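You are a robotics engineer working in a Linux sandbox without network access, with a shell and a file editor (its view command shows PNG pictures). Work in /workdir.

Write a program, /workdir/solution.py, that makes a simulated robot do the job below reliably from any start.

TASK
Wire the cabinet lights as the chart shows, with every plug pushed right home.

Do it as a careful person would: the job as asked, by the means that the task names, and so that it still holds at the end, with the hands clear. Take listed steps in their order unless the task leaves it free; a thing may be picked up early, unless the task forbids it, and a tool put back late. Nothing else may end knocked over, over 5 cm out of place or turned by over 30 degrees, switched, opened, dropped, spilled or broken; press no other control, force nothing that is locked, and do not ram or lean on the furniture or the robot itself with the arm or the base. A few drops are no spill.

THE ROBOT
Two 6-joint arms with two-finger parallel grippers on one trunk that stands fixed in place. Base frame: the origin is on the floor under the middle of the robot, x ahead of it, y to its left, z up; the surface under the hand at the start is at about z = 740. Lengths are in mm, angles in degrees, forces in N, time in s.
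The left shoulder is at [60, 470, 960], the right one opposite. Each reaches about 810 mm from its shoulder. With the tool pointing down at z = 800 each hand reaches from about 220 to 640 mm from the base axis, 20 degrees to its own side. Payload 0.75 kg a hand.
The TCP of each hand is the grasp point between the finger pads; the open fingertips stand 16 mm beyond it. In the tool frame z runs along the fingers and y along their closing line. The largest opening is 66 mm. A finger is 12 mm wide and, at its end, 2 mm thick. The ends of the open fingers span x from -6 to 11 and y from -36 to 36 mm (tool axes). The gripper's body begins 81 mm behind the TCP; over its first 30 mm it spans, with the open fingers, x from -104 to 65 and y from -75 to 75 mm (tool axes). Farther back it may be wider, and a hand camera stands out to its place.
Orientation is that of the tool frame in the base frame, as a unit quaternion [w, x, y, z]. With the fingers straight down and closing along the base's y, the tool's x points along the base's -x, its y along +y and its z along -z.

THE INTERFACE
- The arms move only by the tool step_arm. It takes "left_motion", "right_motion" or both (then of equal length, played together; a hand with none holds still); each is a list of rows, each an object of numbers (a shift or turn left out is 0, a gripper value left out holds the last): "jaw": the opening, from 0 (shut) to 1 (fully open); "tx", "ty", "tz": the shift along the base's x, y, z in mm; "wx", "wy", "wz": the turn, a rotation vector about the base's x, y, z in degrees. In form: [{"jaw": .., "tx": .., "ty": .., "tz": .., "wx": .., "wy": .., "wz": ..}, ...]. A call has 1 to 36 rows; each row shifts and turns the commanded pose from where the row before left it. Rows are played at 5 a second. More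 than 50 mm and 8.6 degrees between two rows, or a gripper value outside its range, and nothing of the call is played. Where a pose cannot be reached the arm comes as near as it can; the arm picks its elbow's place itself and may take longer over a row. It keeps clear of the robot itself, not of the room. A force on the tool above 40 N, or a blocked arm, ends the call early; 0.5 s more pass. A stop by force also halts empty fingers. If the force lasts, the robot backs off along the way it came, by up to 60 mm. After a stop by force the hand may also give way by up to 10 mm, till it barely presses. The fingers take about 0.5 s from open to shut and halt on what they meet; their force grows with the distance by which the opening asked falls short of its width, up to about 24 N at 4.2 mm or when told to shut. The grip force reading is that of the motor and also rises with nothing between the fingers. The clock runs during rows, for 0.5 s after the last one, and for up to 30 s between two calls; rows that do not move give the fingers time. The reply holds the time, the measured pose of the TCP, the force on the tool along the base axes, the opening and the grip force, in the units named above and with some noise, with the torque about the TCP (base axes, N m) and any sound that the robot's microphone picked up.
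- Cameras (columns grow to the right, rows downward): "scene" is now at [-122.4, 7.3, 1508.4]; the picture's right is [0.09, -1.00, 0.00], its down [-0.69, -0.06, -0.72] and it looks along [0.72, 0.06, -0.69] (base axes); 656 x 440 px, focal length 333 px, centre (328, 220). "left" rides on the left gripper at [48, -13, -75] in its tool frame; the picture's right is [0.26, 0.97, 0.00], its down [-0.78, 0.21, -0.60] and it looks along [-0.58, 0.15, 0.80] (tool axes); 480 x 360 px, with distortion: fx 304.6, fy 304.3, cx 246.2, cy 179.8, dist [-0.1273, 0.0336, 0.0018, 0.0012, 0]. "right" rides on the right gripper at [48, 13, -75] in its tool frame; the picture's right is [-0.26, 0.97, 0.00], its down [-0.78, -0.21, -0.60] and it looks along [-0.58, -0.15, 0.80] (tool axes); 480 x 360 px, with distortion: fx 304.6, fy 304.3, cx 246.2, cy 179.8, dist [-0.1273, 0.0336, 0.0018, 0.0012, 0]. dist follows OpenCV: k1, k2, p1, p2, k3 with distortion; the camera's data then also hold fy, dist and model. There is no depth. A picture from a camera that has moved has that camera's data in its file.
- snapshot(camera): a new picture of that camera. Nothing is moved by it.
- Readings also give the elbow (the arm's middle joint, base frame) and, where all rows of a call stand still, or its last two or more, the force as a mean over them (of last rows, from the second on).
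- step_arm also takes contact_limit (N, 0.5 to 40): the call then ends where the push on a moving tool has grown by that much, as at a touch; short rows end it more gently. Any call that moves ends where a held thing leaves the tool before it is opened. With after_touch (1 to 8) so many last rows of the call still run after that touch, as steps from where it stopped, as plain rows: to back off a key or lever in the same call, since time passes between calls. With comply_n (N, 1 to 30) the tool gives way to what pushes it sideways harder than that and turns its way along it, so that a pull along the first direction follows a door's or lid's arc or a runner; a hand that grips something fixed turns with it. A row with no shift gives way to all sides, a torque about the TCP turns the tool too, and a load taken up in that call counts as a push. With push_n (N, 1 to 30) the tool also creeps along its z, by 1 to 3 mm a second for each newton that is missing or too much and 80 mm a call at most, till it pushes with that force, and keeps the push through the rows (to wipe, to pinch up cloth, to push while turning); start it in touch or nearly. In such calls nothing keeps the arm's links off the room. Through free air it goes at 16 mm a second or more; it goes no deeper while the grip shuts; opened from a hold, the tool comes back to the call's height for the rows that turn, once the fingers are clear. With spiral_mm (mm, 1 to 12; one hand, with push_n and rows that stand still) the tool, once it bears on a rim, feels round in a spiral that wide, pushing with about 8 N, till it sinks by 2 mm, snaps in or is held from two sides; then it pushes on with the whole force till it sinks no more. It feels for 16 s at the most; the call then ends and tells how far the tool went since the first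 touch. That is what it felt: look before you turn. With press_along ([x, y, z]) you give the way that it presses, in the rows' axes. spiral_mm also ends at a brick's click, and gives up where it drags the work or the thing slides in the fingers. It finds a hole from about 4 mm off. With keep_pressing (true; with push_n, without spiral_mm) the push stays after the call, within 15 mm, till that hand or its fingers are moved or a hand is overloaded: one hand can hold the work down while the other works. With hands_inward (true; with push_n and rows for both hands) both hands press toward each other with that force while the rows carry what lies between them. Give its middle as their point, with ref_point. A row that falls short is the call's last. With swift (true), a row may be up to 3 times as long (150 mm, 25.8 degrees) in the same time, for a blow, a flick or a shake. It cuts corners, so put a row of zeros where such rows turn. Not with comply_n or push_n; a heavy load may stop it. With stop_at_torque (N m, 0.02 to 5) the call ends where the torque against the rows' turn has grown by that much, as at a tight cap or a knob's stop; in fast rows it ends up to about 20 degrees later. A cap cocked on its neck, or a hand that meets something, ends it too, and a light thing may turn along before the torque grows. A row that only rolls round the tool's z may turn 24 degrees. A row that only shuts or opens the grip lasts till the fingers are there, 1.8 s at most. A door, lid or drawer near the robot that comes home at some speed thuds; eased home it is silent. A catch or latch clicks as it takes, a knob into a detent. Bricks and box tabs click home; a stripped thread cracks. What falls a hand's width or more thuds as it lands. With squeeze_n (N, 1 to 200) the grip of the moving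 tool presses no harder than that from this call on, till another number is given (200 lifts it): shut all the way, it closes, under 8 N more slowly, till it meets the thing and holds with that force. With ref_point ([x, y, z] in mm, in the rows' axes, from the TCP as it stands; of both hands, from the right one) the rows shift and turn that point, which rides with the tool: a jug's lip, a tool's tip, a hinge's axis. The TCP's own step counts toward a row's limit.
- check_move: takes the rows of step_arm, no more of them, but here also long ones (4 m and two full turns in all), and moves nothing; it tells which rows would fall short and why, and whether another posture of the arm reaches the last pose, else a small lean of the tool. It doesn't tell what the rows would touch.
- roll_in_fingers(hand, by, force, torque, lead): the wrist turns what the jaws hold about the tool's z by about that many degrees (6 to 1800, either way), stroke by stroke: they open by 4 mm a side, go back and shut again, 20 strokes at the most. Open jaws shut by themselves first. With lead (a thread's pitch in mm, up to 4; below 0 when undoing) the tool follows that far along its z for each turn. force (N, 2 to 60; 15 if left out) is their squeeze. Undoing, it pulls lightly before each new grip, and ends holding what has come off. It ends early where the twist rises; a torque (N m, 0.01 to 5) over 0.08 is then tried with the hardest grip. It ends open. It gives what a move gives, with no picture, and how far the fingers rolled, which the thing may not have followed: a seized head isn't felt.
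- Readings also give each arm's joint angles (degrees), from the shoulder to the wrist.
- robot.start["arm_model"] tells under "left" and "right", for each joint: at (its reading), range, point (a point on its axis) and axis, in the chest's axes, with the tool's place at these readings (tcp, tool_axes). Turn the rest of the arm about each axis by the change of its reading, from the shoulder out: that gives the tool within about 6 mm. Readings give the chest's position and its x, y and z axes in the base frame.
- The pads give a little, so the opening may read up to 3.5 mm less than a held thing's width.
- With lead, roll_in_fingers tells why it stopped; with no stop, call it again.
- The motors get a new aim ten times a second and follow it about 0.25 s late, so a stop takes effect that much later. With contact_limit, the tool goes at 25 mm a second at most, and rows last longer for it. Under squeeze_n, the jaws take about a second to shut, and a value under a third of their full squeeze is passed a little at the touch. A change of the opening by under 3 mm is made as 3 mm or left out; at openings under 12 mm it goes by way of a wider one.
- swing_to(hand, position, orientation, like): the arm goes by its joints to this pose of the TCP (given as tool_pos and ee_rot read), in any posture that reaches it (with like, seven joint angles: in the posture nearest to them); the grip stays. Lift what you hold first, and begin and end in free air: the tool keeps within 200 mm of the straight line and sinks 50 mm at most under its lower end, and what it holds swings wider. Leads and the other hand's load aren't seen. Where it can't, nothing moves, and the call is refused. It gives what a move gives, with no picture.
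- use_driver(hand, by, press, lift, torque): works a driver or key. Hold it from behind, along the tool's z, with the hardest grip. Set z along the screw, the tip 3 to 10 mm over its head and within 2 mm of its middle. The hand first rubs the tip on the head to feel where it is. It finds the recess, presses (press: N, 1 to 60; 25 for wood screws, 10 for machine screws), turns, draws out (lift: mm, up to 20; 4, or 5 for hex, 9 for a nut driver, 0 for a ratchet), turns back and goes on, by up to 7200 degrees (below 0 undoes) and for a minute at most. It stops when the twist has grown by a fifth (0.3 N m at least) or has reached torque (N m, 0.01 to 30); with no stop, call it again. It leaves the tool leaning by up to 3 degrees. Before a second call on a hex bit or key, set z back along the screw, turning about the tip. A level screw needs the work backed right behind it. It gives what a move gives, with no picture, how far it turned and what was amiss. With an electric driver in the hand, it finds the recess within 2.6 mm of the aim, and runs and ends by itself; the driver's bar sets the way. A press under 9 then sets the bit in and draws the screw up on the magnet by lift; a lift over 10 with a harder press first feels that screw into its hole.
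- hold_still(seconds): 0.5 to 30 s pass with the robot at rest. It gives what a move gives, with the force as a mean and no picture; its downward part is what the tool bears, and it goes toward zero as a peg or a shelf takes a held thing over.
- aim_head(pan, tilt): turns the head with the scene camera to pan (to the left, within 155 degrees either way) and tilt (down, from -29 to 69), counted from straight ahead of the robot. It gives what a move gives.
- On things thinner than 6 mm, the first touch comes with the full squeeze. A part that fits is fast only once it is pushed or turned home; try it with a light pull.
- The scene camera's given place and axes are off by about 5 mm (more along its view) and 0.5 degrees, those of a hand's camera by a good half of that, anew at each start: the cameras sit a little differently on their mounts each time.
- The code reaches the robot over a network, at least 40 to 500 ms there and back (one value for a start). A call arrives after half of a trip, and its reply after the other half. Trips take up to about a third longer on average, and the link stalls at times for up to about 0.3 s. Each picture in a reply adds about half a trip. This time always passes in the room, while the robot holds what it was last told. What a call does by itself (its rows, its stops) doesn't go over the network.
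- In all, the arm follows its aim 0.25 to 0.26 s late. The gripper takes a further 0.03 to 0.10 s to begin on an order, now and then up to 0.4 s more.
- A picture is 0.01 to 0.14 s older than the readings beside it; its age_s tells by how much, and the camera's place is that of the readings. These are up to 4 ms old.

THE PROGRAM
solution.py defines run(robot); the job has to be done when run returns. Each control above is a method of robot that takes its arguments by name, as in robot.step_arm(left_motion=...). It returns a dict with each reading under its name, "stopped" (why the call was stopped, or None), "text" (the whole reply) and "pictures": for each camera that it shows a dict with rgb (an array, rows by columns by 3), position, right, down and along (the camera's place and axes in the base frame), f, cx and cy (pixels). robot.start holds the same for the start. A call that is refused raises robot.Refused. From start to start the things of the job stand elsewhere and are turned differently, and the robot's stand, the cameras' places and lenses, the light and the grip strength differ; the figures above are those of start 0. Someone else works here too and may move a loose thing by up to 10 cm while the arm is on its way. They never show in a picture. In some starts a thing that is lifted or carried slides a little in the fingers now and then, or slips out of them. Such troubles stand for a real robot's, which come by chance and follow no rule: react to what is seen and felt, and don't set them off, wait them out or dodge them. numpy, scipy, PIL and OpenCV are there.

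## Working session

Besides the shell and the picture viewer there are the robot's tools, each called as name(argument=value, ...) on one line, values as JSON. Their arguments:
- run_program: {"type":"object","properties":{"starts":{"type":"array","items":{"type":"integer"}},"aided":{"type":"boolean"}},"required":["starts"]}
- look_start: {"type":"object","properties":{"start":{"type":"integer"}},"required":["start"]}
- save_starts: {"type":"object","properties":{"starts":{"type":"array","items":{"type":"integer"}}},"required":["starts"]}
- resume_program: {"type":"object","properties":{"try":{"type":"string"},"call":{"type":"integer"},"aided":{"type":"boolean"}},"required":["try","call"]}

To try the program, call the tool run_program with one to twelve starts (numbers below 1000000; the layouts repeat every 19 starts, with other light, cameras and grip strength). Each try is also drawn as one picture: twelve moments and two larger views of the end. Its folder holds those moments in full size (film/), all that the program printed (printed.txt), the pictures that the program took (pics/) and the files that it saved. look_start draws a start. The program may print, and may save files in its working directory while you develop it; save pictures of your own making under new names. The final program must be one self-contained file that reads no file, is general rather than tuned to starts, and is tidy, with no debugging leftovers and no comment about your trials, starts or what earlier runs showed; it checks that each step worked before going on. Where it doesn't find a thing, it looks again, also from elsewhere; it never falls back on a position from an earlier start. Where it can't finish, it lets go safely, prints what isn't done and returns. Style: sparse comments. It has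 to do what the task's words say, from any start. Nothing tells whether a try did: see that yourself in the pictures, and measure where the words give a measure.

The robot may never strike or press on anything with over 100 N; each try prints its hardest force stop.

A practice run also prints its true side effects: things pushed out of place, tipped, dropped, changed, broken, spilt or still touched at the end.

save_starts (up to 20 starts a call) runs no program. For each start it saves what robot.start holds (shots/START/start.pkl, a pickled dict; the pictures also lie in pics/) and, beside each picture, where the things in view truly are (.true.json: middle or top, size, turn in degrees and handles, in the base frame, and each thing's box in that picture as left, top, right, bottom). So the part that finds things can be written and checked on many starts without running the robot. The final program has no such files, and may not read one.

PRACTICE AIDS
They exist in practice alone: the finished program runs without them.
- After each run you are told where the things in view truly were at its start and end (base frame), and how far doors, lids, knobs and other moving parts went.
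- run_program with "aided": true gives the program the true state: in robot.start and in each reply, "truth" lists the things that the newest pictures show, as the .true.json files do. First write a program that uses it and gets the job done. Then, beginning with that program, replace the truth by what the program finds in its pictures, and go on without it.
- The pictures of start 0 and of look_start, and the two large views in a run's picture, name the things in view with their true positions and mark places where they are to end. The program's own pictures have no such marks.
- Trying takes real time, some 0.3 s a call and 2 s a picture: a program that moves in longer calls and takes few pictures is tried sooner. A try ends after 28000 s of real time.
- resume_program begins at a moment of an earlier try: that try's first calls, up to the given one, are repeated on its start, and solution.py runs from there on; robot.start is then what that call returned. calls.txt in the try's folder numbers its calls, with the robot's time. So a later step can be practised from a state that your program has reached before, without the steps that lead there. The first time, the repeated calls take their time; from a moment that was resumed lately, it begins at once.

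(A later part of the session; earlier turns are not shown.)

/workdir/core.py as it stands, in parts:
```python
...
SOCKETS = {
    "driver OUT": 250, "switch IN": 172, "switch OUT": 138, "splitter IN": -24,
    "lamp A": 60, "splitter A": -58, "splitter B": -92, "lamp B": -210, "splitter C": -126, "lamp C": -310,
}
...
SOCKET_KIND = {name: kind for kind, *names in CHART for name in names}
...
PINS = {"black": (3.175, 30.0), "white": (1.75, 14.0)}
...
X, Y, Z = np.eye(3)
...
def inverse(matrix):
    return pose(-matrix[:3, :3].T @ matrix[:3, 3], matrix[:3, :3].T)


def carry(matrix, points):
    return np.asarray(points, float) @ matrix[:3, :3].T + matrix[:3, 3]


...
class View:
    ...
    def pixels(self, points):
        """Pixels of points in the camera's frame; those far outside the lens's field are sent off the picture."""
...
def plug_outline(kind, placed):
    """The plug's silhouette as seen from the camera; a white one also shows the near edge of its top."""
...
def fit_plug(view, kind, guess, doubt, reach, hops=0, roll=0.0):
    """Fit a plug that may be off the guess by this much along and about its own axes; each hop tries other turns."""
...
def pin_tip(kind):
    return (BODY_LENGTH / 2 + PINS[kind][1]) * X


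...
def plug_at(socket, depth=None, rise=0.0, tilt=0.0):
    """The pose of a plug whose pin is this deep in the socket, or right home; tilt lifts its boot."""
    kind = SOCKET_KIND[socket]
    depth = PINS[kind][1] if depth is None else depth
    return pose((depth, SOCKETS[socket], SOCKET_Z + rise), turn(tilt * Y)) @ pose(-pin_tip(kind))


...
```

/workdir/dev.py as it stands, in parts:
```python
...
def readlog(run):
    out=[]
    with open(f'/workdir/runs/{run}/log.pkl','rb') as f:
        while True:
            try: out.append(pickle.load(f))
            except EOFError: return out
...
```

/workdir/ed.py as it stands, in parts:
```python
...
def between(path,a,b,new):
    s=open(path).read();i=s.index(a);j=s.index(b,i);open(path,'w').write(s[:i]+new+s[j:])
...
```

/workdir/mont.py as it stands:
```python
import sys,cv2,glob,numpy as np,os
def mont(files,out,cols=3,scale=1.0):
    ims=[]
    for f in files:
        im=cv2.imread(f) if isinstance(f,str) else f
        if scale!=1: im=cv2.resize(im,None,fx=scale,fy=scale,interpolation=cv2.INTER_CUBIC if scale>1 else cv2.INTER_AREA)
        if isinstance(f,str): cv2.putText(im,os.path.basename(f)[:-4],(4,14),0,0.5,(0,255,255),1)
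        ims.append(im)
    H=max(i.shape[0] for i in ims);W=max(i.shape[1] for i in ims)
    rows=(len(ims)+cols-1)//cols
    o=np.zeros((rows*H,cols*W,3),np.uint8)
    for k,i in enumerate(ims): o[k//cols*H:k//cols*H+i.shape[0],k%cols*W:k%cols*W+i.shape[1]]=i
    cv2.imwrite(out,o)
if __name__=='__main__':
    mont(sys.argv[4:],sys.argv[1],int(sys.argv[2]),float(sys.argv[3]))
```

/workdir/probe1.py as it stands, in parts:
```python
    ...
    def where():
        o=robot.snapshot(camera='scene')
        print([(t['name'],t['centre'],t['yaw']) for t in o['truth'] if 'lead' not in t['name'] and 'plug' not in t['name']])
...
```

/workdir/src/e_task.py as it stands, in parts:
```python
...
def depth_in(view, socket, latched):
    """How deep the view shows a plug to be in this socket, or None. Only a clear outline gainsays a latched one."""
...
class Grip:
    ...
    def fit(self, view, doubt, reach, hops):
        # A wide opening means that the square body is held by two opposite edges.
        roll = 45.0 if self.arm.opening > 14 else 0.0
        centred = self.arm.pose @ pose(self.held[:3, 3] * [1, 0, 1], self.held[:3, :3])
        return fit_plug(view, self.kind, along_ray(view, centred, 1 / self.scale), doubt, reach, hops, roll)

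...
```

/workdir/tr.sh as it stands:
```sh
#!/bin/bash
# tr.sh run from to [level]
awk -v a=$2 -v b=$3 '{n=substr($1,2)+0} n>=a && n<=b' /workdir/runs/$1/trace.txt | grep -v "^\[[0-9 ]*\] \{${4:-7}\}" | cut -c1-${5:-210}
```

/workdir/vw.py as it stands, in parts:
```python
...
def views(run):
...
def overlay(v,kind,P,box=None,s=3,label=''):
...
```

```bash
cd /workdir && ls runs | tr '\n' ' '; echo; time python dep2.py $(ls runs | grep -E '^0(2[4-9]|3[01])') 2>&1 | cut -c1-200
```

```text
002_start0 003_start0 003_start9 004_start0 005_start0 006_start0 007_start0 007_start9 008_start0 009_start0 009_start17 009_start24 009_start3 009_start33 009_start9 010_start0 011_start0 012_start38 012_start41 012_start42 012_start44 012_start47 012_start51 012_start52 012_start55 013_start3 014_start57 014_start58 014_start59 014_start60 014_start63 014_start66 014_start71 014_start74 015_start66 016_start66 017_start66 018_start77 018_start85 018_start93 019_start101 019_start104 019_start106 019_start108 019_start109 019_start112 019_start113 019_start95 019_start96 019_start97 019_start98 019_start99 020_start98 021_start98 022_start114 022_start115 022_start116 022_start117 022_start118 022_start120 022_start123 022_start127 022_start128 022_start130 022_start131 022_start132 023_start134 023_start135 023_start136 023_start138 023_start139 023_start142 023_start143 023_start144 023_start146 023_start147 023_start150 023_start151 024_start115 025_start117 026_start152 026_start153 026_start154 026_start155 026_start156 026_start158 026_start161 026_start163 026_start165 026_start166 026_start169 026_start170 027_start117 028_start117 029_start117 030_start117 031_start177 031_start180 031_start184 031_start185 031_start188 032_start190 032_start192 032_start193 032_start195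 032_start196 032_start199 032_start200 032_start201 032_start203 032_start204 032_start207 032_start208 
146 [  0   4   0  22 113   7   0]
-3.5 166 lamp B 493 -3 -2 -2 | -2 -2 -3 -3 -3 -3 -3 -3 tilt 91 [-29.  -5.   3.] [-34.  -9.   2.]
-3.0 161 switch IN 65 -3 -3 -2 | -1 -1 -1 -1 -1 -1 -1 -1 tilt 90 [-23.   2.   3.] [-23.   2.   2.]
-3.0 161 lamp B 448 -3 -2 -2 | -2 -3 -3 -3 -3 -3 -3 -3 tilt 88 [-34.  -7.   2.] [-33.  -6.   2.]
-2.7 158 splitter A 344 -4 -3 -3 | -2 -2 -2 -2 -2 -2 -2 -2 tilt 88 [-23. -11.   2.] [-23.  -6.   2.]
-1.4 184 lamp C 942 -5 -5 -4 | -1 -1 -1 -1 -1 -1 -1 -1 tilt 92 [-23.  -7.   4.] [-18.  -2.   1.]
-1.3 156 switch OUT 255 -6 -4 -2 | -2 -1 -1 -1 -1 -1 -1 -1 tilt 90 [-22.   5.  -4.] [-20.   2.  -3.]
-1.3 155 lamp C 695 -4 -4 -2 | -1 -1 -1 -1 -1 -1 -1 -1 tilt 92 [-22.  -2.   7.] [-22.  -3.   4.]
-1.2 165 lamp B 569 -4 -4 -4 | -1 -1 -1 -1 -1 -1 -1 -1 tilt 90 [-17. -10.   2.] [-16.  -5.  -2.]
-1.1 152 driver OUT 132 -4 -3 -2 | -1 -2 -2 -2 -1 -1 -1 -1 tilt 91 [-21.   2.  -2.] [-21.   2.  -2.]
-1.0 177 switch OUT 248 -4 -3 -2 | -1 -0 -0 -0 -0 -0 -0 -0 tilt 91 [-24.   5.   2.] [-25.   4.   1.]
-1.0 165 switch IN 57 -10 -4 -3 | -1 -1 -1 -1 -1 -1 -1 -1 tilt 90 [-22.   4.  -2.] [-21.   2.  -2.]
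-1.0 161 driver OUT 137 -4 -3 -3 | -1 -1 -1 -1 -1 -1 -1 -1 tilt 90 [-24.   3.  -2.] [-22.   2.  -2.]
-1.0 161 lamp C 615 -5 -4 -3 | -2 -2 -2 -2 -2 -2 -2 -2 tilt 90 [-16.  -4.   5.] [-12.   1.   2.]
-1.0 184 driver OUT 135 -9 -7 -5 | -5 -4 -4 -4 -4 -4 -4 -4 tilt 90 [-19.  -0.  -2.] [-20.   3.  -3.]
-1.0 188 lamp A 401 -4 -2 -2 | -1 -1 -1 -1 -1 -1 -1 -1 tilt 92 [-17.   6.   0.] [-17.   5.  -1.]
-0.8 163 splitter B 543 -4 -4 -4 | 0 0 -1 -1 -1 -1 -1 -1 tilt 90 [-16.   0.   0.] [-13.  -1.   2.]
-0.8 170 lamp A 448 -5 -4 -4 | -1 -1 -1 -1 -1 -1 -1 -1 tilt 92 [-24.   5.   6.] [-25.   6.   1.]
-0.8 166 splitter IN 208 -11 -11 -3 | -2 -1 -1 -1 -1 -1 -1 -1 tilt 91 [-24.   2.  -2.] [-24.   5.  -3.]
-0.7 152 splitter C 549 -7 -6 -4 | -2 -2 -2 -2 -2 -2 -2 -2 tilt 90 [-17. -10.   3.] [-16.  -4.   2.]
-0.7 155 splitter A 401 -6 -6 -5 | -1 -1 -1 -1 -1 -1 -1 -1 tilt 89 [-16.  -9.   4.] [-16.  -3.   2.]
-0.6 153 driver OUT 133 -6 -4 -3 | -1 -1 -1 -1 -1 -1 -1 -1 tilt 90 [-17.   4.  -2.] [-15.   4.  -1.]
-0.6 156 splitter B 520 -6 -5 -3 | -1 0 0 0 -1 -1 -1 nan tilt 90 [-17. -13.   2.] [-17.  -8.   1.]
-0.6 158 lamp C 646 -4 -4 -3 | -1 -1 -1 -1 -1 -1 -1 -1 tilt 88 [-29.  -3.  -0.] [-28.  -3.  -2.]
-0.6 152 lamp B 436 -5 -5 -4 | -1 -1 -1 -1 -1 -1 -1 -1 tilt 92 [-22.  -3.   5.] [-22.  -7.   3.]
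-0.5 188 driver OUT 129 -3 -2 -2 | -2 -2 -2 -2 -2 -2 -2 -2 tilt 89 [-21.   0.  -7.] [-21.   1.  -7.]
-0.5 165 splitter A 399 -3 -3 -3 | -1 -1 -1 -1 -1 -1 -1 -1 tilt 90 [-9.  1.  1.] [-14.   8.   0.]
0.1 184 lamp B 826 -5 -5 -4 | -1 -1 -1 -1 -1 -1 -1 -1 tilt 91 [-23.  -5.   4.] [-23.  -6.   2.]
0.1 158 splitter B 478 -4 -4 -2 | 0 0 0 0 0 0 0 0 tilt 90 [-20.  -9.   4.] [-24. -10.   4.]
0.1 153 splitter IN 207 -4 -4 -4 | 0 0 0 0 0 0 0 0 tilt 90 [-26.  23.   1.] [-29.  19.  -3.]
0.1 163 splitter A 489 -4 -4 -4 | 0 0 0 0 0 0 0 0 tilt 91 [-25.  21.  -0.] [-27.  16.  -3.]
0.1 152 lamp A 306 -4 -4 -2 | 0 0 0 0 0 0 0 0 tilt 92 [-26.   7.   7.] [-27.   8.   2.]
0.1 185 driver OUT 149 -3 -3 -2 | -1 -1 -1 -1 -1 -1 -1 -1 tilt 91 [-14.   1.  -1.] [-14.   0.  -2.]
before snap [ 0  0  2 10 37 43 39 10  0]
real	0m2.537s
user	0m2.060s
sys	0m0.480s
```

```bash
cd /workdir && cat > dep3.py <<'E'
# visual depth (in grip after the snap; in inspect) against true shortfall
import sys,re,numpy as np
from dev import readlog
from core import SOCKETS,SOCKET_KIND,PINS
A=[];B=[]
for run in sys.argv[1:]:
    L=readlog(run);P=None;X={s:{} for s in SOCKETS}
    for n,(name,k,o) in enumerate(L):
        T=o.get('truth') or []
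        for t in T:
            if t['name']=='light panel': P=t
        if P is None: continue
        for t in T:
            if t['name'].endswith(' plug'):
                q=(np.array(t['centre'][:2])-P['centre'][:2])+[63,-10]
                for s,y in SOCKETS.items():
                    if abs(q[1]-y)<5 and -25<q[0]<8 and t['name'].startswith(SOCKET_KIND[s]): X[s][n]=q[0]+(3 if SOCKET_KIND[s]=='black' else 11)
    fin={s:X[s][max(X[s])] for s in SOCKETS if X[s]}
    if len(fin)<8: continue
    y=np.array([SOCKETS[s] for s in fin]);d=np.array(list(fin.values()));w=np.ones(len(y))
    for _ in range(6): c=np.polyfit(y,d,1,w=w);w=np.where(d<np.polyval(c,y)-0.7,0.15,1)
    last=None
    for l in open(f'runs/{run}/trace.txt'):
        m=re.match(r'\[(\d+) \d+\]\s+look (\w+) ([\d.]+) .*tip \[\s*(-?[\d.]+)',l)
        if m: last=(int(m[1]),m[2],float(m[3]),float(m[4]))
        m=re.match(r'\[(\d+) \d+\] HOME (.*) roll',l)
        if m and m[2] in fin:
            s=m[2];A.append((run[9:],s,last[0],last[3]-PINS[SOCKET_KIND[s]][1],fin[s]-np.polyval(c,SOCKETS[s]),last[1],last[2]))
        m=re.match(r'\[(\d+) \d+\] depth (.*) ([\d.]+|None)$',l)
        if m and m[3]!='None' and m[2] in fin and int(m[1])>len(L)-25:
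            s=m[2];B.append((run[9:],s,int(m[1]),float(m[3])-PINS[SOCKET_KIND[s]][1],fin[s]-np.polyval(c,SOCKETS[s])))
for N,R in (('grip',A),('inspect',B)):
    for kind in PINS:
        r=[x for x in R if SOCKET_KIND[x[1]]==kind];v=np.array([x[3] for x in r])
        print(N,kind,len(r),'exact0',(v==0).sum(),np.histogram(v,np.r_[-20,np.arange(-4,4.1,0.5),20])[0])
    print(' short:',*['%s %s %d seen %.1f true %.1f;'%x[:5] for x in R if x[4]<-1.5])
    print(' seen short:',*['%s %s %d seen %.1f true %.1f;'%x[:5] for x in sorted(R,key=lambda x:x[3])[:14]])
E
python dep3.py $(ls runs | grep -E '^0(2[2346]|31)'); sed -n '/^def fit_plug/,/^def /p' src/b_vision.py src/d_find.py
```

```text
grip black 149 exact0 11 [ 0  0  0  0  0  2 15 37 34 51  9  0  1  0  0  0  0  0]
grip white 221 exact0 10 [ 0  0  0  2  5 11 27 40 67 30 14  7  7  5  1  2  1  2]
 short: 120 splitter A 318 seen -3.0 true -1.7; 120 lamp C 728 seen 0.1 true -1.7; 132 splitter B 524 seen -1.3 true -1.7; 134 splitter C 542 seen -1.5 true -1.7; 143 splitter IN 226 seen 0.4 true -19.2; 143 splitter IN 921 seen 0.2 true -19.2; 150 splitter B 560 seen -1.0 true -2.8; 158 splitter A 349 seen -1.4 true -2.7; 161 switch IN 69 seen -0.7 true -3.0; 161 lamp B 453 seen -2.1 true -3.0; 166 lamp B 496 seen -2.4 true -3.5;
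 seen short: 120 splitter A 318 seen -3.0 true -1.7; 147 splitter C 647 seen -2.8 true -0.3; 114 splitter B 496 seen -2.4 true 0.2; 166 lamp B 496 seen -2.4 true -3.5; 146 splitter B 469 seen -2.1 true 0.1; 150 splitter C 692 seen -2.1 true -0.7; 161 lamp B 453 seen -2.1 true -3.0; 118 splitter B 498 seen -2.0 true 0.5; 128 splitter C 621 seen -1.9 true -0.5; 131 splitter C 582 seen -1.9 true 0.1; 132 lamp A 426 seen -1.9 true -0.4; 127 splitter A 417 seen -1.8 true 0.0; 165 splitter A 404 seen -1.8 true -0.5; 151 splitter A 291 seen -1.7 true -0.4;
inspect black 146 exact0 126 [  0   0   0   0   0   0   0   2   8 136   0   0   0   0   0   0   0   0]
inspect white 209 exact0 0 [ 0  0  0  2  3  0  6 23 79 89  7  0  0  0  0  0  0  0]
 short: 120 lamp C 814 seen -0.5 true -1.7; 120 splitter A 816 seen -1.1 true -1.7; 132 splitter B 798 seen -2.1 true -1.7; 134 splitter C 605 seen -1.0 true -1.7; 150 splitter B 752 seen -2.5 true -2.8; 158 splitter A 658 seen -2.3 true -2.7; 161 lamp B 624 seen -2.7 true -3.0; 161 switch IN 629 seen 0.0 true -3.0; 166 lamp B 666 seen -2.9 true -3.5;
 seen short: 166 lamp B 666 seen -2.9 true -3.5; 161 lamp B 624 seen -2.7 true -3.0; 150 splitter B 752 seen -2.5 true -2.8; 158 splitter A 658 seen -2.3 true -2.7; 132 splitter B 798 seen -2.1 true -1.7; 151 splitter A 693 seen -1.2 true -0.4; 184 lamp C 950 seen -1.2 true -1.4; 120 splitter A 816 seen -1.1 true -1.7; 151 splitter C 693 seen -1.1 true -1.4; 130 splitter A 736 seen -1.0 true -1.2; 188 lamp A 1395 seen -1.0 true -1.0; 134 splitter C 605 seen -1.0 true -1.7; 165 lamp B 696 seen -0.9 true -1.2; 165 splitter A 698 seen -0.9 true -0.5;
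def fit_plug(view, kind, guess, doubt, reach, hops=0, roll=0.0):
    """Fit a plug that may be off the guess by this much along and about its own axes; each hop tries other turns."""
    free, to_camera = np.flatnonzero(doubt), inverse(view.camera)
    spread, rolled = np.array(doubt, float)[free], turn(roll * X)

    def place(values):
        step = np.eye(6)[:, free] @ values
        return to_camera @ guess @ pose(step[:3], turn(step[3:]) @ rolled)

    def outline_at(placed):
        outline = plug_outline(kind, placed)
        return subset(outline, ~behind_box(view, carry(view.camera @ placed, outline.point)))

    def merit(fit):
        return fit.share * min(1.0, fit.support / 25) - 0.015 * ((fit.values / spread) ** 2).sum()

    prior = np.diag(spread ** 2)
    best = fit_outline(view, outline_at, place, prior, reach)
    turns = [size * spread * (free == axis) for axis in (3, 4, 5) if doubt[axis] > 3
             for size in ((-1.5, -0.7, 0.7, 1.5) if axis == 4 else (-1, 1))]
    for _ in range(hops):
        rival = max((fit_outline(view, outline_at, place, prior, reach, best.values + step) for step in turns), key=merit)
        if merit(rival) < merit(best) + 0.01:
            break
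        best = rival
    return view.camera @ place(best.values) @ pose(rotation=rolled.T), best.share * min(1.0, best.support / 25)


def along_ray(view, plug, scale):
```

```bash
cd /workdir && cat dev.py | head -60; cat ins.py; sed -n '/^def plug_outline/,/^def /p;/^def coloured_share/,/^def /p;/^def fit_outline/,/^def /p;/^PLUG_PARTS/,/^$/p' src/b_vision.py src/d_find.py | head -150
```

```text
import json,cv2,numpy as np,glob,pickle
from scipy.spatial.transform import Rotation as Rot
def load(path):
    d=json.load(open(path[:-4]+'.json'))
    d={k:(np.array(v) if isinstance(v,list) else v) for k,v in d.items()}
    d['rgb']=cv2.imread(path)[:,:,::-1].copy()
    return d
def pose(d):
    R=Rot.from_matrix(np.c_[d['right'],d['down'],d['along']]).as_matrix()
    return R,np.array(d['position'],float)
def proj(d,P,Rt=None):
    R,t=Rt if Rt is not None else pose(d)
    q=(P-t)@R
    x=q[...,0]/q[...,2];y=q[...,1]/q[...,2]
    if 'dist' in d:
        k1,k2,p1,p2,k3=d['dist'];r2=x*x+y*y;k=1+k1*r2+k2*r2*r2
        x,y=x*k+2*p1*x*y+p2*(r2+2*x*x),y*k+p1*(r2+2*y*y)+2*p2*x*y
    return np.stack([d['f']*x+d['cx'],d.get('fy',d['f'])*y+d['cy']],-1)
def top(d,z,x0,x1,y0,y1,s=2,Rt=None):
    xs=np.arange(x1,x0,-1/s);ys=np.arange(y1,y0,-1/s)
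    X,Y=np.meshgrid(xs,ys,indexing='ij')
    uv=proj(d,np.stack([X,Y,0*X+z],-1),Rt).astype(np.float32)
    return cv2.remap(d['rgb'][:,:,::-1],uv[...,0],uv[...,1],cv2.INTER_CUBIC)
def grid(im,x1,y1,s,step=20):
    im=im.copy()
    for y in range(-1000,1000,step):
        c=int((y1-y)*s)
        if 0<=c<im.shape[1]:
            cv2.line(im,(c,0),(c,8),(0,0,255),1)
            if y%(2*step)==0: cv2.putText(im,str(y),(c-10,20),0,0.4,(0,0,255),1)
    for x in range(-1000,1000,step):
        r=int((x1-x)*s)
        if 0<=r<im.shape[0]:
            cv2.line(im,(0,r),(8,r),(0,0,255),1);cv2.putText(im,str(x),(10,r+4),0,0.4,(0,0,255),1)
    return im
def readlog(run):
    out=[]
    with open(f'/workdir/runs/{run}/log.pkl','rb') as f:
        while True:
            try: out.append(pickle.load(f))
            except EOFError: return out
def quat(q): return Rot.from_quat([q[1],q[2],q[3],q[0]])
J6=[0,1,3,4,5,6]
def fk(m,q):
    R=np.eye(3);t=np.zeros(3);ax=[];pt=[]
    for j in J6:
        a=np.array(m['axis'][j]);a=a/np.linalg.norm(a);p=np.array(m['point'][j])
        ax.append(R@a);pt.append(R@p+t)
        r=Rot.from_rotvec(a*np.radians(q[j]-m['at'][j])).as_matrix()
        t=t+R@(p-r@p);R=R@r
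    P=R@np.array(m['tcp'])+t
    J=np.array([np.r_[np.cross(a,P-p)*np.pi/180,a] for a,p in zip(ax,pt)]).T
    return P+[0,0,960],R@np.array(m['tool_axes']).T,J
import re,sys,numpy as np
num=lambda s:np.array(s.split(),float)
for run in sys.argv[1:]:
    st=None
    for l in open(f'runs/{run}/trace.txt'):
        if 'FIND' in l: kind='black' if "'black'" in l else 'white';sock=l.split(' d')[-1].split(' ',1)[1].strip()
        if 'hold_panel done' in l: st=dict(t=float(l.split()[1][:-1]),touch=0,first=None,sp=0,n=l.split()[0])
        if st is None: continue
        m=re.search(r'look \w+ (\S+) held.*tip \[(.*?)\] h(\S+) d(\S+) \| err \[(.*?)\] true d(\S+)',l)
        if m and st['first'] is None and num(m[2])[0]>-2.6:
            e=num(m[5]);dd=float(m[6])-float(m[4]);arm=(33 if kind=='black' else 25)
            st['first']=f"tipz err {e[2]+arm*np.sin(np.radians(dd)):+.1f} x {e[0]:+.1f} y {e[1]:+.1f} dip {dd:+.0f} sh {m[1]}"
        st['touch']+='TOUCH' in l;st['sp']+='first touch' in l
        if 'enter done' in l or 'TROUBLE' in l:
            print(run[4:],st['n'],kind[0],f'{sock:11}',st['first'],'touch',st['touch'],'spiral',st['sp'],'%.0fs'%(float(l.split()[1][:-1])-st['t']),'FAIL'*('TROUBLE' in l));st=None
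def fit_outline(view, outline_at, place, prior, reach=0, start=None, spans=(4, 3, 2, 2)):
    """Fit the parameters of place(), an object's pose in the camera's frame, to the edges in the picture."""
    information = np.linalg.inv(prior)
    values = np.zeros(len(prior)) if start is None else np.array(start, float)
    for number, span in enumerate(spans):
        outline = outline_at(place(values))
        pixels, normals = edge_normals(view, outline, place(values))
        if reach and number == 0 and len(pixels):
            pixels = pixels + best_shift(view, outline, pixels, normals, reach)[0]
        seen = view.shows(pixels + 2 * normals) & view.shows(pixels - 2 * normals)
        if seen.sum() < 6:
            return Fit(values, prior, 0.0, 0.0)
        outline, pixels, normals = subset(outline, seen), pixels[seen], normals[seen]
        found, strength = find_edges(view, outline, pixels, normals, span)
        goal = (pixels * normals).sum(1) + found

        def misses(trial):
            return (view.pixels(carry(place(trial), outline.point)) * normals).sum(1) - goal

        for scale in (np.inf if reach and number == 0 else span, span / 2, span / 4):
            miss = misses(values)
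            slope = np.column_stack([(misses(values + step) - miss) / 0.01 for step in 0.01 * np.eye(len(values))])
            weight = strength * outline.weight / (1 + (miss / scale) ** 2)
            total = information + slope.T @ (slope * weight[:, None])
            values = values - np.linalg.solve(total, slope.T @ (weight * miss) + information @ values)
    support = (strength * outline.weight)[np.abs(misses(values)) < 1.0].sum()
    return Fit(values, np.linalg.inv(total), support, support / outline.weight.sum())


def label_edges(near, far, middle, half):
PLUG_PARTS = {kind: plug_parts(kind) for kind in PINS}
PLUG_TINT = {"black": DARK, "white": unit(np.array([1.0, 0.2, 0.4]))}

def plug_outline(kind, placed):
    """The plug's silhouette as seen from the camera; a white one also shows the near edge of its top."""
    parts = PLUG_PARTS[kind]
    flats = [(seen[:, :2] / seen[:, 2:] * 300).astype(np.float32) for seen in (carry(placed, part) for part in parts)]
    orders = [cv2.convexHull(flat, returnPoints=False)[:, 0] for flat in flats]
    groups = []
    for number, (part, flat, order) in enumerate(zip(parts, flats, orders)):
        loop = np.r_[order, order[0]]
        lengths = np.r_[0, np.cumsum(np.linalg.norm(np.diff(flat[loop], axis=0), axis=1))]
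        marks = np.linspace(0, lengths[-1], (64, 20, 36)[number], endpoint=False)
        side = np.searchsorted(lengths, marks, "right") - 1
        share = ((marks - lengths[side]) / np.diff(lengths)[side])[:, None]
        first, second = loop[side], loop[side + 1]
        points = part[first] + share * (part[second] - part[first])
        spots = flat[first] + share * (flat[second] - flat[first])
        keep = np.ones(len(points), bool) if number != 1 else points[:, 0] > part[:, 0].min() + 1
        for other in set(range(3)) - {number}:
            hull = flats[other][orders[other]]
            keep &= [cv2.pointPolygonTest(hull, (float(u), float(v)), True) < -0.7 for u, v in spots]
        at_tip = points[:, 0] > part[:, 0].max() - PINS[kind][0]
        tint, weight = (ANY, 0.5 + at_tip) if number == 2 else (PLUG_TINT[kind], 1.0)
        tangents = unit(part[second] - part[first])
        if number == 0 and kind == "white":
            weight = np.where(points[:, 2] < 0, 0.5, 1.0)
        groups.append(subset(edges(points, tangents, unit(part.mean(0) - points), tint, weight), keep))
    eye = inverse(placed)[:3, 3]
    if kind == "white" and abs(eye[0]) > BODY_LENGTH:
        x, z = np.sign(eye[0]) * (BODY_LENGTH / 2 - 0.7), BODY_WIDTH / 2 - 0.6
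        groups.append(line_edges((x, -6, z), (x, 6, z), -x * X, ANY, spacing=1.2))
    return joined(groups)


def hide_plug(view, kind, placed):
def coloured_share(view, kind, plug):
    return lead_coloured(kind, colour_ratios(view, carry(plug, PLUG_TOP))).mean()


def plug_coloured(view, kind, plug):
```

```bash
cd /workdir && cat vw.py | head -40; sed -n '/^class View/,/^def /p' src/b_vision.py; sed -n '/^def plug_parts/,/^PLUG_PARTS/p' src/b_vision.py
```

```text
import pickle,numpy as np,cv2
from core import *
from dev import readlog
from mont import mont
np.set_printoptions(precision=2,suppress=True,linewidth=200)
def views(run):
    L=readlog(run);out=[]
    with open(f'/workdir/runs/{run}/views.pkl','rb') as f:
        while True:
            try: n,tag,kind,what,cam,bits=pickle.load(f)
            except EOFError: return out
            m=n
            while m>0 and L[m][0]!='snapshot': m-=1
            out.append((n,tag,kind,what,Lazy(L[m][2],cam,bits)))
class Lazy:
    def __init__(s,o,cam,bits): s.o,s.cam,s.bits=o,cam,bits
    def __call__(s):
        v=View(list(s.o['pictures'].values())[0]);v.camera=s.cam.copy()
        v.clear=np.unpackbits(s.bits)[:v.clear.size].reshape(v.clear.shape).astype(np.float32);return v
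def overlay(v,kind,P,box=None,s=3,label=''):
    T=inverse(v.camera)@P
    U=v.pixels(carry(T,plug_outline(kind,T).point))
    if box is None:
        c=(U.min(0)+U.max(0))/2;box=(int(np.clip(c[0]-60,0,360)),int(np.clip(c[1]-85,0,190)),120,170)
    x0,y0,w,h=box
    im=cv2.resize(v.rgb[y0:y0+h,x0:x0+w,::-1].astype(np.uint8),None,fx=s,fy=s,interpolation=cv2.INTER_CUBIC)
    for u in U: cv2.circle(im,tuple((((u-[x0,y0])*s+.5*(s-1))*16).astype(int)),14,(0,0,255),-1,cv2.LINE_AA,4)
    cv2.putText(im,label,(4,14),0,0.5,(0,255,255),1)
    return im
if __name__=='__main__':
    import sys
    ims=[]
    for spec in sys.argv[1:]:
        run,calls=spec.split(':');V=views(run)
        for c in map(int,calls.split(',')):
            W=[w for w in V if w[0]==c and w[1] in ('measure','fit','look','__init__')]
            n,tag,kind,(g,P,sh),v=max(W,key=lambda w:w[3][2])
            ims.append(overlay(v(),kind,P,label=f'{run[9:]}:{c} {tag} {sh:.2f}'))
    mont(ims,'v/a.png',4)
class View:
    """A picture with its lens, the camera's pose and a mask of what the fingers hide."""

    def __init__(self, picture):
        self.rgb = picture["rgb"].astype(np.float32)
        self.focal = np.array([picture["f"], picture.get("fy", picture["f"])])
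        self.centre = np.array([picture["cx"], picture["cy"]])
        self.dist = np.array(picture.get("dist", np.zeros(5)), float)
        axes = np.column_stack([picture["right"], picture["down"], picture["along"]])
        self.camera = pose(picture["position"], Rotation.from_matrix(axes).as_matrix())
        self.clear = np.ones(self.rgb.shape[:2], np.float32)

    def pixels(self, points):
        """Pixels of points in the camera's frame; those far outside the lens's field are sent off the picture."""
        flat = points[..., :2] / np.maximum(points[..., 2:], 1e-3)
        x, y = flat[..., 0], flat[..., 1]
        r2 = np.minimum(x * x + y * y, 2.0)
        k1, k2, p1, p2, _ = self.dist
        gain = 1 + k1 * r2 + k2 * r2 * r2
        near = r2 < 2.0
        bent = np.stack([x * gain + near * (2 * p1 * x * y + p2 * (r2 + 2 * x * x)),
                         y * gain + near * (p1 * (r2 + 2 * y * y) + 2 * p2 * x * y)], -1)
        return np.clip(bent * self.focal + self.centre, -8000, 8000)

    def project(self, points):
        return self.pixels(carry(inverse(self.camera), points))

    def shows(self, pixels):
        return sample(self.clear, pixels) > 0.99

    def flatten(self, xs, ys, z):
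        """The level plane at height z as a picture, rows along xs, with the mask of where it is seen."""
        grid = np.stack(np.meshgrid(xs, ys, [z], indexing="ij"), -1)[:, :, 0]
        pixels = self.project(grid)
        return sample(self.rgb, pixels), self.shows(pixels)


def sample(image, pixels):
def plug_parts(kind):
    """Body, boot and pin as clouds of corners; x runs along the pin from the middle of the body."""
    length, width, rounding, radius, tip = PLUG_LOOKS[kind]

    def rings(*sections):
        angles = np.linspace(0, 2 * np.pi, 16, endpoint=False)
        return np.array([(x, r * np.cos(a), r * np.sin(a)) for x, r in sections for a in angles])

    signs = np.array([(a, b, c) for a in (1, -1) for b in (1, -1) for c in (1, -1)])
    corner = np.array([length, width, width]) / 2 - rounding + rounding * unit(np.array([X, Y, Z, X + Y, Y + Z, X + Z]))
    body = (signs[:, None] * corner).reshape(-1, 3)
    boot = rings((-length / 2, 4.0), (-length / 2 - BOOT_LENGTH, 2.8))
    dome = [(tip - radius + radius * np.sin(a), radius * np.cos(a)) for a in np.radians([0, 25, 50, 75])]
    return body, boot, rings((length / 2, radius), *dome)


PLUG_PARTS = {kind: plug_parts(kind) for kind in PINS}
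```

```bash
cd /workdir && cat > dep4.py <<'E'
import sys
from vw import *
ims=[];R=[]
for run in sys.argv[1:]:
    V=[w for w in views(run) if w[1]=='depth' and SOCKET_KIND[w[2]]=='black']
    for n,tag,so,r,v in V[-4:]:
        v=v();kind='black'
        fits=[fit_plug(v,kind,plug_at(so,d),(3,0.7,0.7,10,2,1),3) for d in (30,25)]
        P,sh=max(fits,key=lambda f:f[1]);d=carry(P,pin_tip(kind))[0]-30
        R.append((d,sh,run,so,n))
        if run[9:] in ('161','152','153'):
            T=inverse(v.camera)@P;U=v.pixels(carry(T,plug_outline(kind,T).point));c=(U.min(0)+U.max(0))/2
            ims.append(overlay(v,kind,P,box=(int(np.clip(c[0]-30,0,420)),int(np.clip(c[1]-30,0,300)),60,60),s=5,label=f'{run[9:]} {so} {d:.1f} {sh:.2f}'))
mont(ims,'v/a.png',4)
d=np.array([r[0] for r in R]);print(len(d),np.histogram(d,np.r_[-20,np.arange(-4,4.1,0.5),20])[0]);print(np.histogram([r[1] for r in R],np.arange(0,1.01,.1))[0])
for r in sorted(R)[:14]: print('%.1f %.2f'%r[:2],*r[2:])
E
python dep4.py $(ls runs | grep -E '^0(2[236]|31)')
```

```text
160 [33  1  0  0  1  0  5 25 30 60  3  1  0  0  0  0  1  0]
[ 3 16 19 25 17 41 28 11  0  0]
-10.0 0.38 026_start165 switch IN 701
-9.9 0.46 026_start153 switch IN 609
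-9.5 0.39 022_start131 switch IN 641
-9.5 0.44 023_start138 switch IN 611
-9.3 0.43 026_start152 switch IN 654
-9.3 0.48 026_start161 splitter IN 626
-8.9 0.35 023_start150 switch IN 754
-8.8 0.38 022_start127 switch IN 748
-8.6 0.28 023_start142 switch IN 657
-8.4 0.34 026_start155 switch IN 709
-8.4 0.38 023_start136 switch IN 669
-8.3 0.04 023_start143 splitter IN 887
-8.2 0.35 026_start158 splitter IN 658
-8.1 0.35 023_start147 switch IN 717
```

View /workdir/v/a.png

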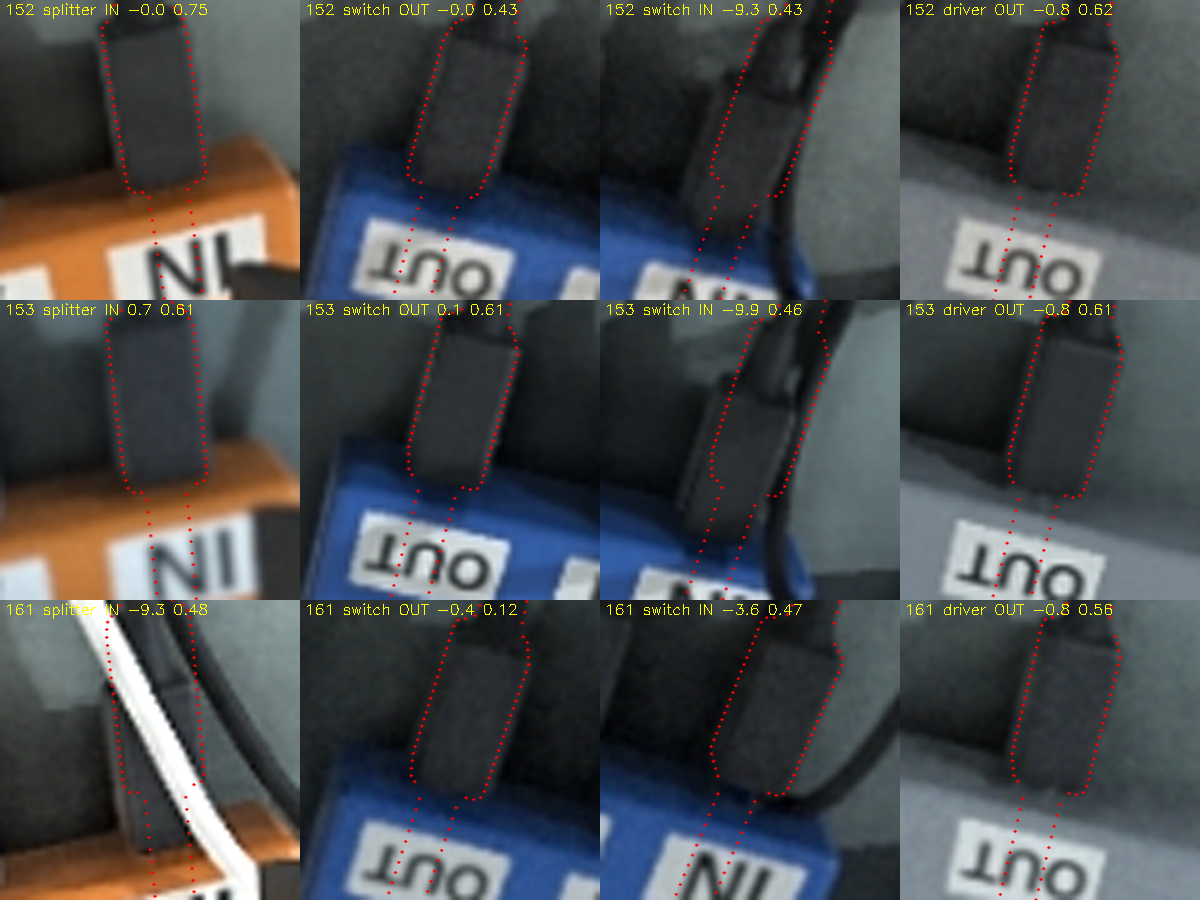

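```bash
cd /workdir && cat > dep5.py <<'E'
import sys
from vw import *
R=[]
for run in sys.argv[1:]:
    V=[w for w in views(run) if w[1]=='depth']
    for n,tag,so,r,v in V[-10:]:
        v=v();kind=SOCKET_KIND[so];H=PINS[kind][1];row=[]
        for back,doubt,reach in ((1,(2,0.5,0.5,0,1,0.5),0),(1.5,(2,0.7,0.7,10,2,1),0),(0,(3,0.7,0.7,10,2,1),3),(1,(2,0.4,0.4,0,0,0),0)):
            P,sh=fit_plug(v,kind,plug_at(so,H-back),doubt,reach);row+=[carry(P,pin_tip(kind))[0]-H,sh]
        R.append((row,kind,run,so,n))
pickle.dump(R,open('dep5.pkl','wb'))
for kind in PINS:
    r=[x for x in R if x[1]==kind]
    for j in range(4):
        d=np.array([x[0][2*j] for x in r]);print(kind,j,len(d),np.histogram(d,np.r_[-20,np.arange(-4,2.1,0.5),20])[0])
    for x in sorted(r,key=lambda x:x[0][0])[:12]: print(np.array(x[0]),*x[2:])
E
python dep5.py $(ls runs | grep -E '^0(2[236]|31)')
```

```text
black 0 162 [ 5  2  0  2  3  2  6 32 42 67  0  0  0  1]
black 1 162 [ 7  0  0  2  5  6 15 30 36 59  2  0  0  0]
black 2 162 [ 1  1  1  1  3  3  5 33 33 67  7  6  0  1]
black 3 162 [ 4  2  0  2  1  3  6 30 44 69  0  0  0  1]
[-6.65  0.06 -5.8   0.14 -0.28  0.08 -6.8   0.1 ] 026_start158 splitter IN 658
[-6.36  0.16 -6.56  0.2   0.16  0.19 -6.36  0.14] 023_start151 switch IN 695
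[-5.41  0.18 -5.42  0.25 -3.38  0.07 -5.32  0.11] 031_start185 switch IN 655
[-4.18  0.22 -4.18  0.23 -1.04  0.18 -4.08  0.19] 023_start135 switch IN 641
[-4.16  0.11 -4.34  0.19 -4.12  0.14 -3.86  0.13] 026_start156 switch IN 632
[-4.    0.17 -4.25  0.14 -0.82  0.1  -3.98  0.21] 022_start123 switch IN 691
[-3.83  0.08  0.28  0.24  0.18  0.21 -2.43  0.07] 022_start132 switch IN 800
[-2.98  0.13 -1.62  0.13 -0.06  0.16 -1.4   0.17] 022_start130 switch IN 739
[-2.68  0.11 -1.87  0.1  -2.18  0.13 -2.97  0.12] 026_start170 switch IN 732
[-2.3   0.09 -2.16  0.21 -1.93  0.31 -2.64  0.19] 023_start134 switch IN 608
[-2.21  0.07 -1.35  0.11 -0.19  0.14 -0.98  0.07] 026_start163 switch IN 723
[-2.04  0.39 -2.27  0.43 -1.77  0.41 -1.74  0.37] 026_start161 switch IN 629
white 0 226 [ 2  0  0  3  4  1  5 26 81 97  7  0  0  0]
white 1 226 [ 2  0  0  3  4  2  5 27 92 88  3  0  0  0]
white 2 226 [  2   0   0   3   4   1   5  22  78 100  10   0   1   0]
white 3 226 [ 2  0  0  3  4  1  5 27 77 98  9  0  0  0]
[-6.37  0.94 -6.41  0.97 -6.19  0.97 -6.45  0.94] 031_start188 lamp B 599
[-4.53  0.93 -4.45  0.98 -4.46  0.95 -4.6   0.87] 022_start117 splitter A 428
[-2.9   0.88 -2.89  0.88 -2.9   0.88 -2.91  0.87] 026_start166 lamp B 666
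[-2.86  0.77 -2.78  0.95 -2.78  0.93 -2.86  0.7 ] 022_start118 lamp A 632
[-2.63  0.98 -2.67  0.99 -2.67  0.99 -2.63  0.98] 026_start161 lamp B 624
[-2.43  0.9  -2.42  0.99 -2.41  0.98 -2.44  0.9 ] 023_start150 splitter B 752
[-2.39  0.92 -2.41  0.97 -2.41  0.97 -2.41  0.91] 022_start118 lamp A 627
[-2.26  0.99 -2.33  0.97 -2.33  0.99 -2.24  0.99] 026_start158 splitter A 658
[-2.03  0.98 -2.02  1.   -2.01  0.99 -2.03  0.98] 022_start132 splitter B 798
[-1.7   0.   -1.62  0.02 -1.55  0.02 -1.64  0.01] 022_start115 splitter A 399
[-1.27  0.86 -1.26  0.98 -1.23  0.98 -1.26  0.86] 023_start151 splitter A 693
[-1.24  0.97 -1.24  0.98 -1.22  0.98 -1.25  0.97] 031_start184 lamp C 950
```

```bash
cd /workdir && python - <<'E'
from dev import readlog
import numpy as np
from core import SOCKETS,SOCKET_KIND
for run,s in (('026_start161','switch IN'),('023_start150','splitter B'),('022_start132','splitter B')):
    L=readlog(run);P=None;H=[]
    for n,(name,k,o) in enumerate(L):
        T=o.get('truth') or []
        for t in T:
            if t['name']=='light panel': P=t
        if P is None: continue
        for t in T:
            if t['name'].endswith(' plug'):
                q=(np.array(t['centre'][:2])-P['centre'][:2])+[63,-10]
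                if abs(q[1]-SOCKETS[s])<5 and -25<q[0]<5 and t['name'].startswith(SOCKET_KIND[s]):
                    v=(round(t['centre'][0]),round(P['centre'][0]),t['tilt'])
                    if not H or H[-1][1]!=v: H.append((n,v))
    print(run,H[-14:])
E
./tr.sh 026_start161 60 145 3 150
```

```text
026_start161 [(70, (386, 453, 89)), (89, (385, 453, 90)), (112, (385, 453, 89)), (128, (385, 454, 89)), (436, (385, 455, 89)), (442, (386, 455, 89)), (513, (386, 456, 89)), (520, (386, 455, 89)), (561, (386, 456, 89)), (564, (386, 455, 89)), (568, (386, 456, 89)), (570, (386, 455, 89)), (615, (386, 456, 89)), (625, (386, 455, 89))]
023_start150 [(543, (376, 455, 92)), (545, (377, 455, 92)), (546, (378, 455, 92)), (547, (379, 455, 92)), (548, (379, 455, 91)), (557, (381, 455, 89)), (583, (380, 455, 89)), (587, (380, 455, 88)), (659, (378, 455, 89)), (664, (378, 456, 89)), (667, (378, 455, 89)), (673, (378, 455, 88)), (688, (378, 456, 88)), (749, (378, 456, 89))]
022_start132 [(471, (370, 455, 89)), (473, (376, 455, 90)), (475, (376, 455, 89)), (477, (376, 455, 88)), (478, (377, 455, 88)), (479, (378, 455, 88)), (480, (378, 455, 89)), (487, (379, 455, 89)), (520, (380, 455, 90)), (525, (380, 455, 89)), (545, (380, 455, 88)), (548, (380, 456, 88)), (665, (382, 458, 89))]
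[69 107] HOME switch IN roll -0.0
[74 118] plugs 0.0 [211.8 174.4   6.5] h-0 d0 0.89 68 [];
[74 118] plugs 24.6
[74 118] plugs -18.0
[76 128] plugs 0.0 [210.9 177.6   6.5] h-0 d0 0.90 30 []; [120.9 310.9   6.5] h39 d0 0.77 14 [];
[76 128] plugs 24.6
[76 128] plugs -18.0
[78 137] plugs 0.0 [209.3 175.2   6.5] h-0 d0 0.82 32 []; [119.8 307.2   6.5] h39 d0 0.81 45 []; [-14.  170.8  11.1] h-2 d5 0.80 10 [];
[78 137] FIND ('black', ['driver OUT'], 'switch IN') [119.8 307.2   6.5] h39 d0 driver OUT
[88 155] grasp left r-0 11.8 p4 share 0.37 [0.6 0.1 9.5] [122.3 307.1   7. ] h38 d0 | err [ 1.2 -1.7 -0. ] true d7
[91 164] carry_over done
[94 167] line_up done
[99 178] bear_down done
[99 178] hold_panel done
[113 190] enter done
[141 227] HOME driver OUT roll -0.0
```

```bash
cd /workdir && cat > /tmp/p1.py <<'E'
from ed import *
between(T,'def depth_in(','    # Shadows and cables spoil','''def depth_in(view, socket, latched):
    """How deep the view shows a plug to be in this socket, or None. Only a clear outline puts a latched one far from home."""
    kind = SOCKET_KIND[socket]
    depths = np.arange(PINS[kind][1], 3, -1.0)
    plug, share = max((fit_plug(view, kind, plug_at(socket, depth), (3, 0.7, 0.7, 10, 2, 1), 3) for depth in depths[::5]),
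                      key=lambda fit: fit[1])
    if share > 0.65:
        return carry(plug, pin_tip(kind))[0]
    if latched:
        plug, _ = fit_plug(view, kind, plug_at(socket, depths[1]), (2, 0.5, 0.5, 0, 1, 0.5), 0)
        return max(carry(plug, pin_tip(kind))[0], depths[3])
''')
E
cat ed.py; grep -n "self.home" src/e_task.py
```

```text
def sub(path,old,new):
    s=open(path).read();assert s.count(old)==1,(s.count(old),old[:70]);open(path,'w').write(s.replace(old,new))
def between(path,a,b,new):
    s=open(path).read();i=s.index(a);j=s.index(b,i);open(path,'w').write(s[:i]+new+s[j:])
G,V,A,F,T=['/workdir/src/'+n+'.py' for n in('a_geometry','b_vision','c_arm','d_find','e_task')];D='/workdir/devhook.py'
263:        self.filled, self.home = set(), set()
638:                self.home.add(socket)
687:        return socket in self.home and not any(arm.popped for arm in self.arms)
690:        return socket in self.home and (depth or 0) > PINS[SOCKET_KIND[socket]][1] - (5 if self.is_latched(socket) else 2.5)
706:        self.home.discard(socket)
773:            unsure = [name for name in ends if name in self.filled - self.home and secured.count(name) < 2]
792:            if not wired or len(self.home) == len(SOCKETS):
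```

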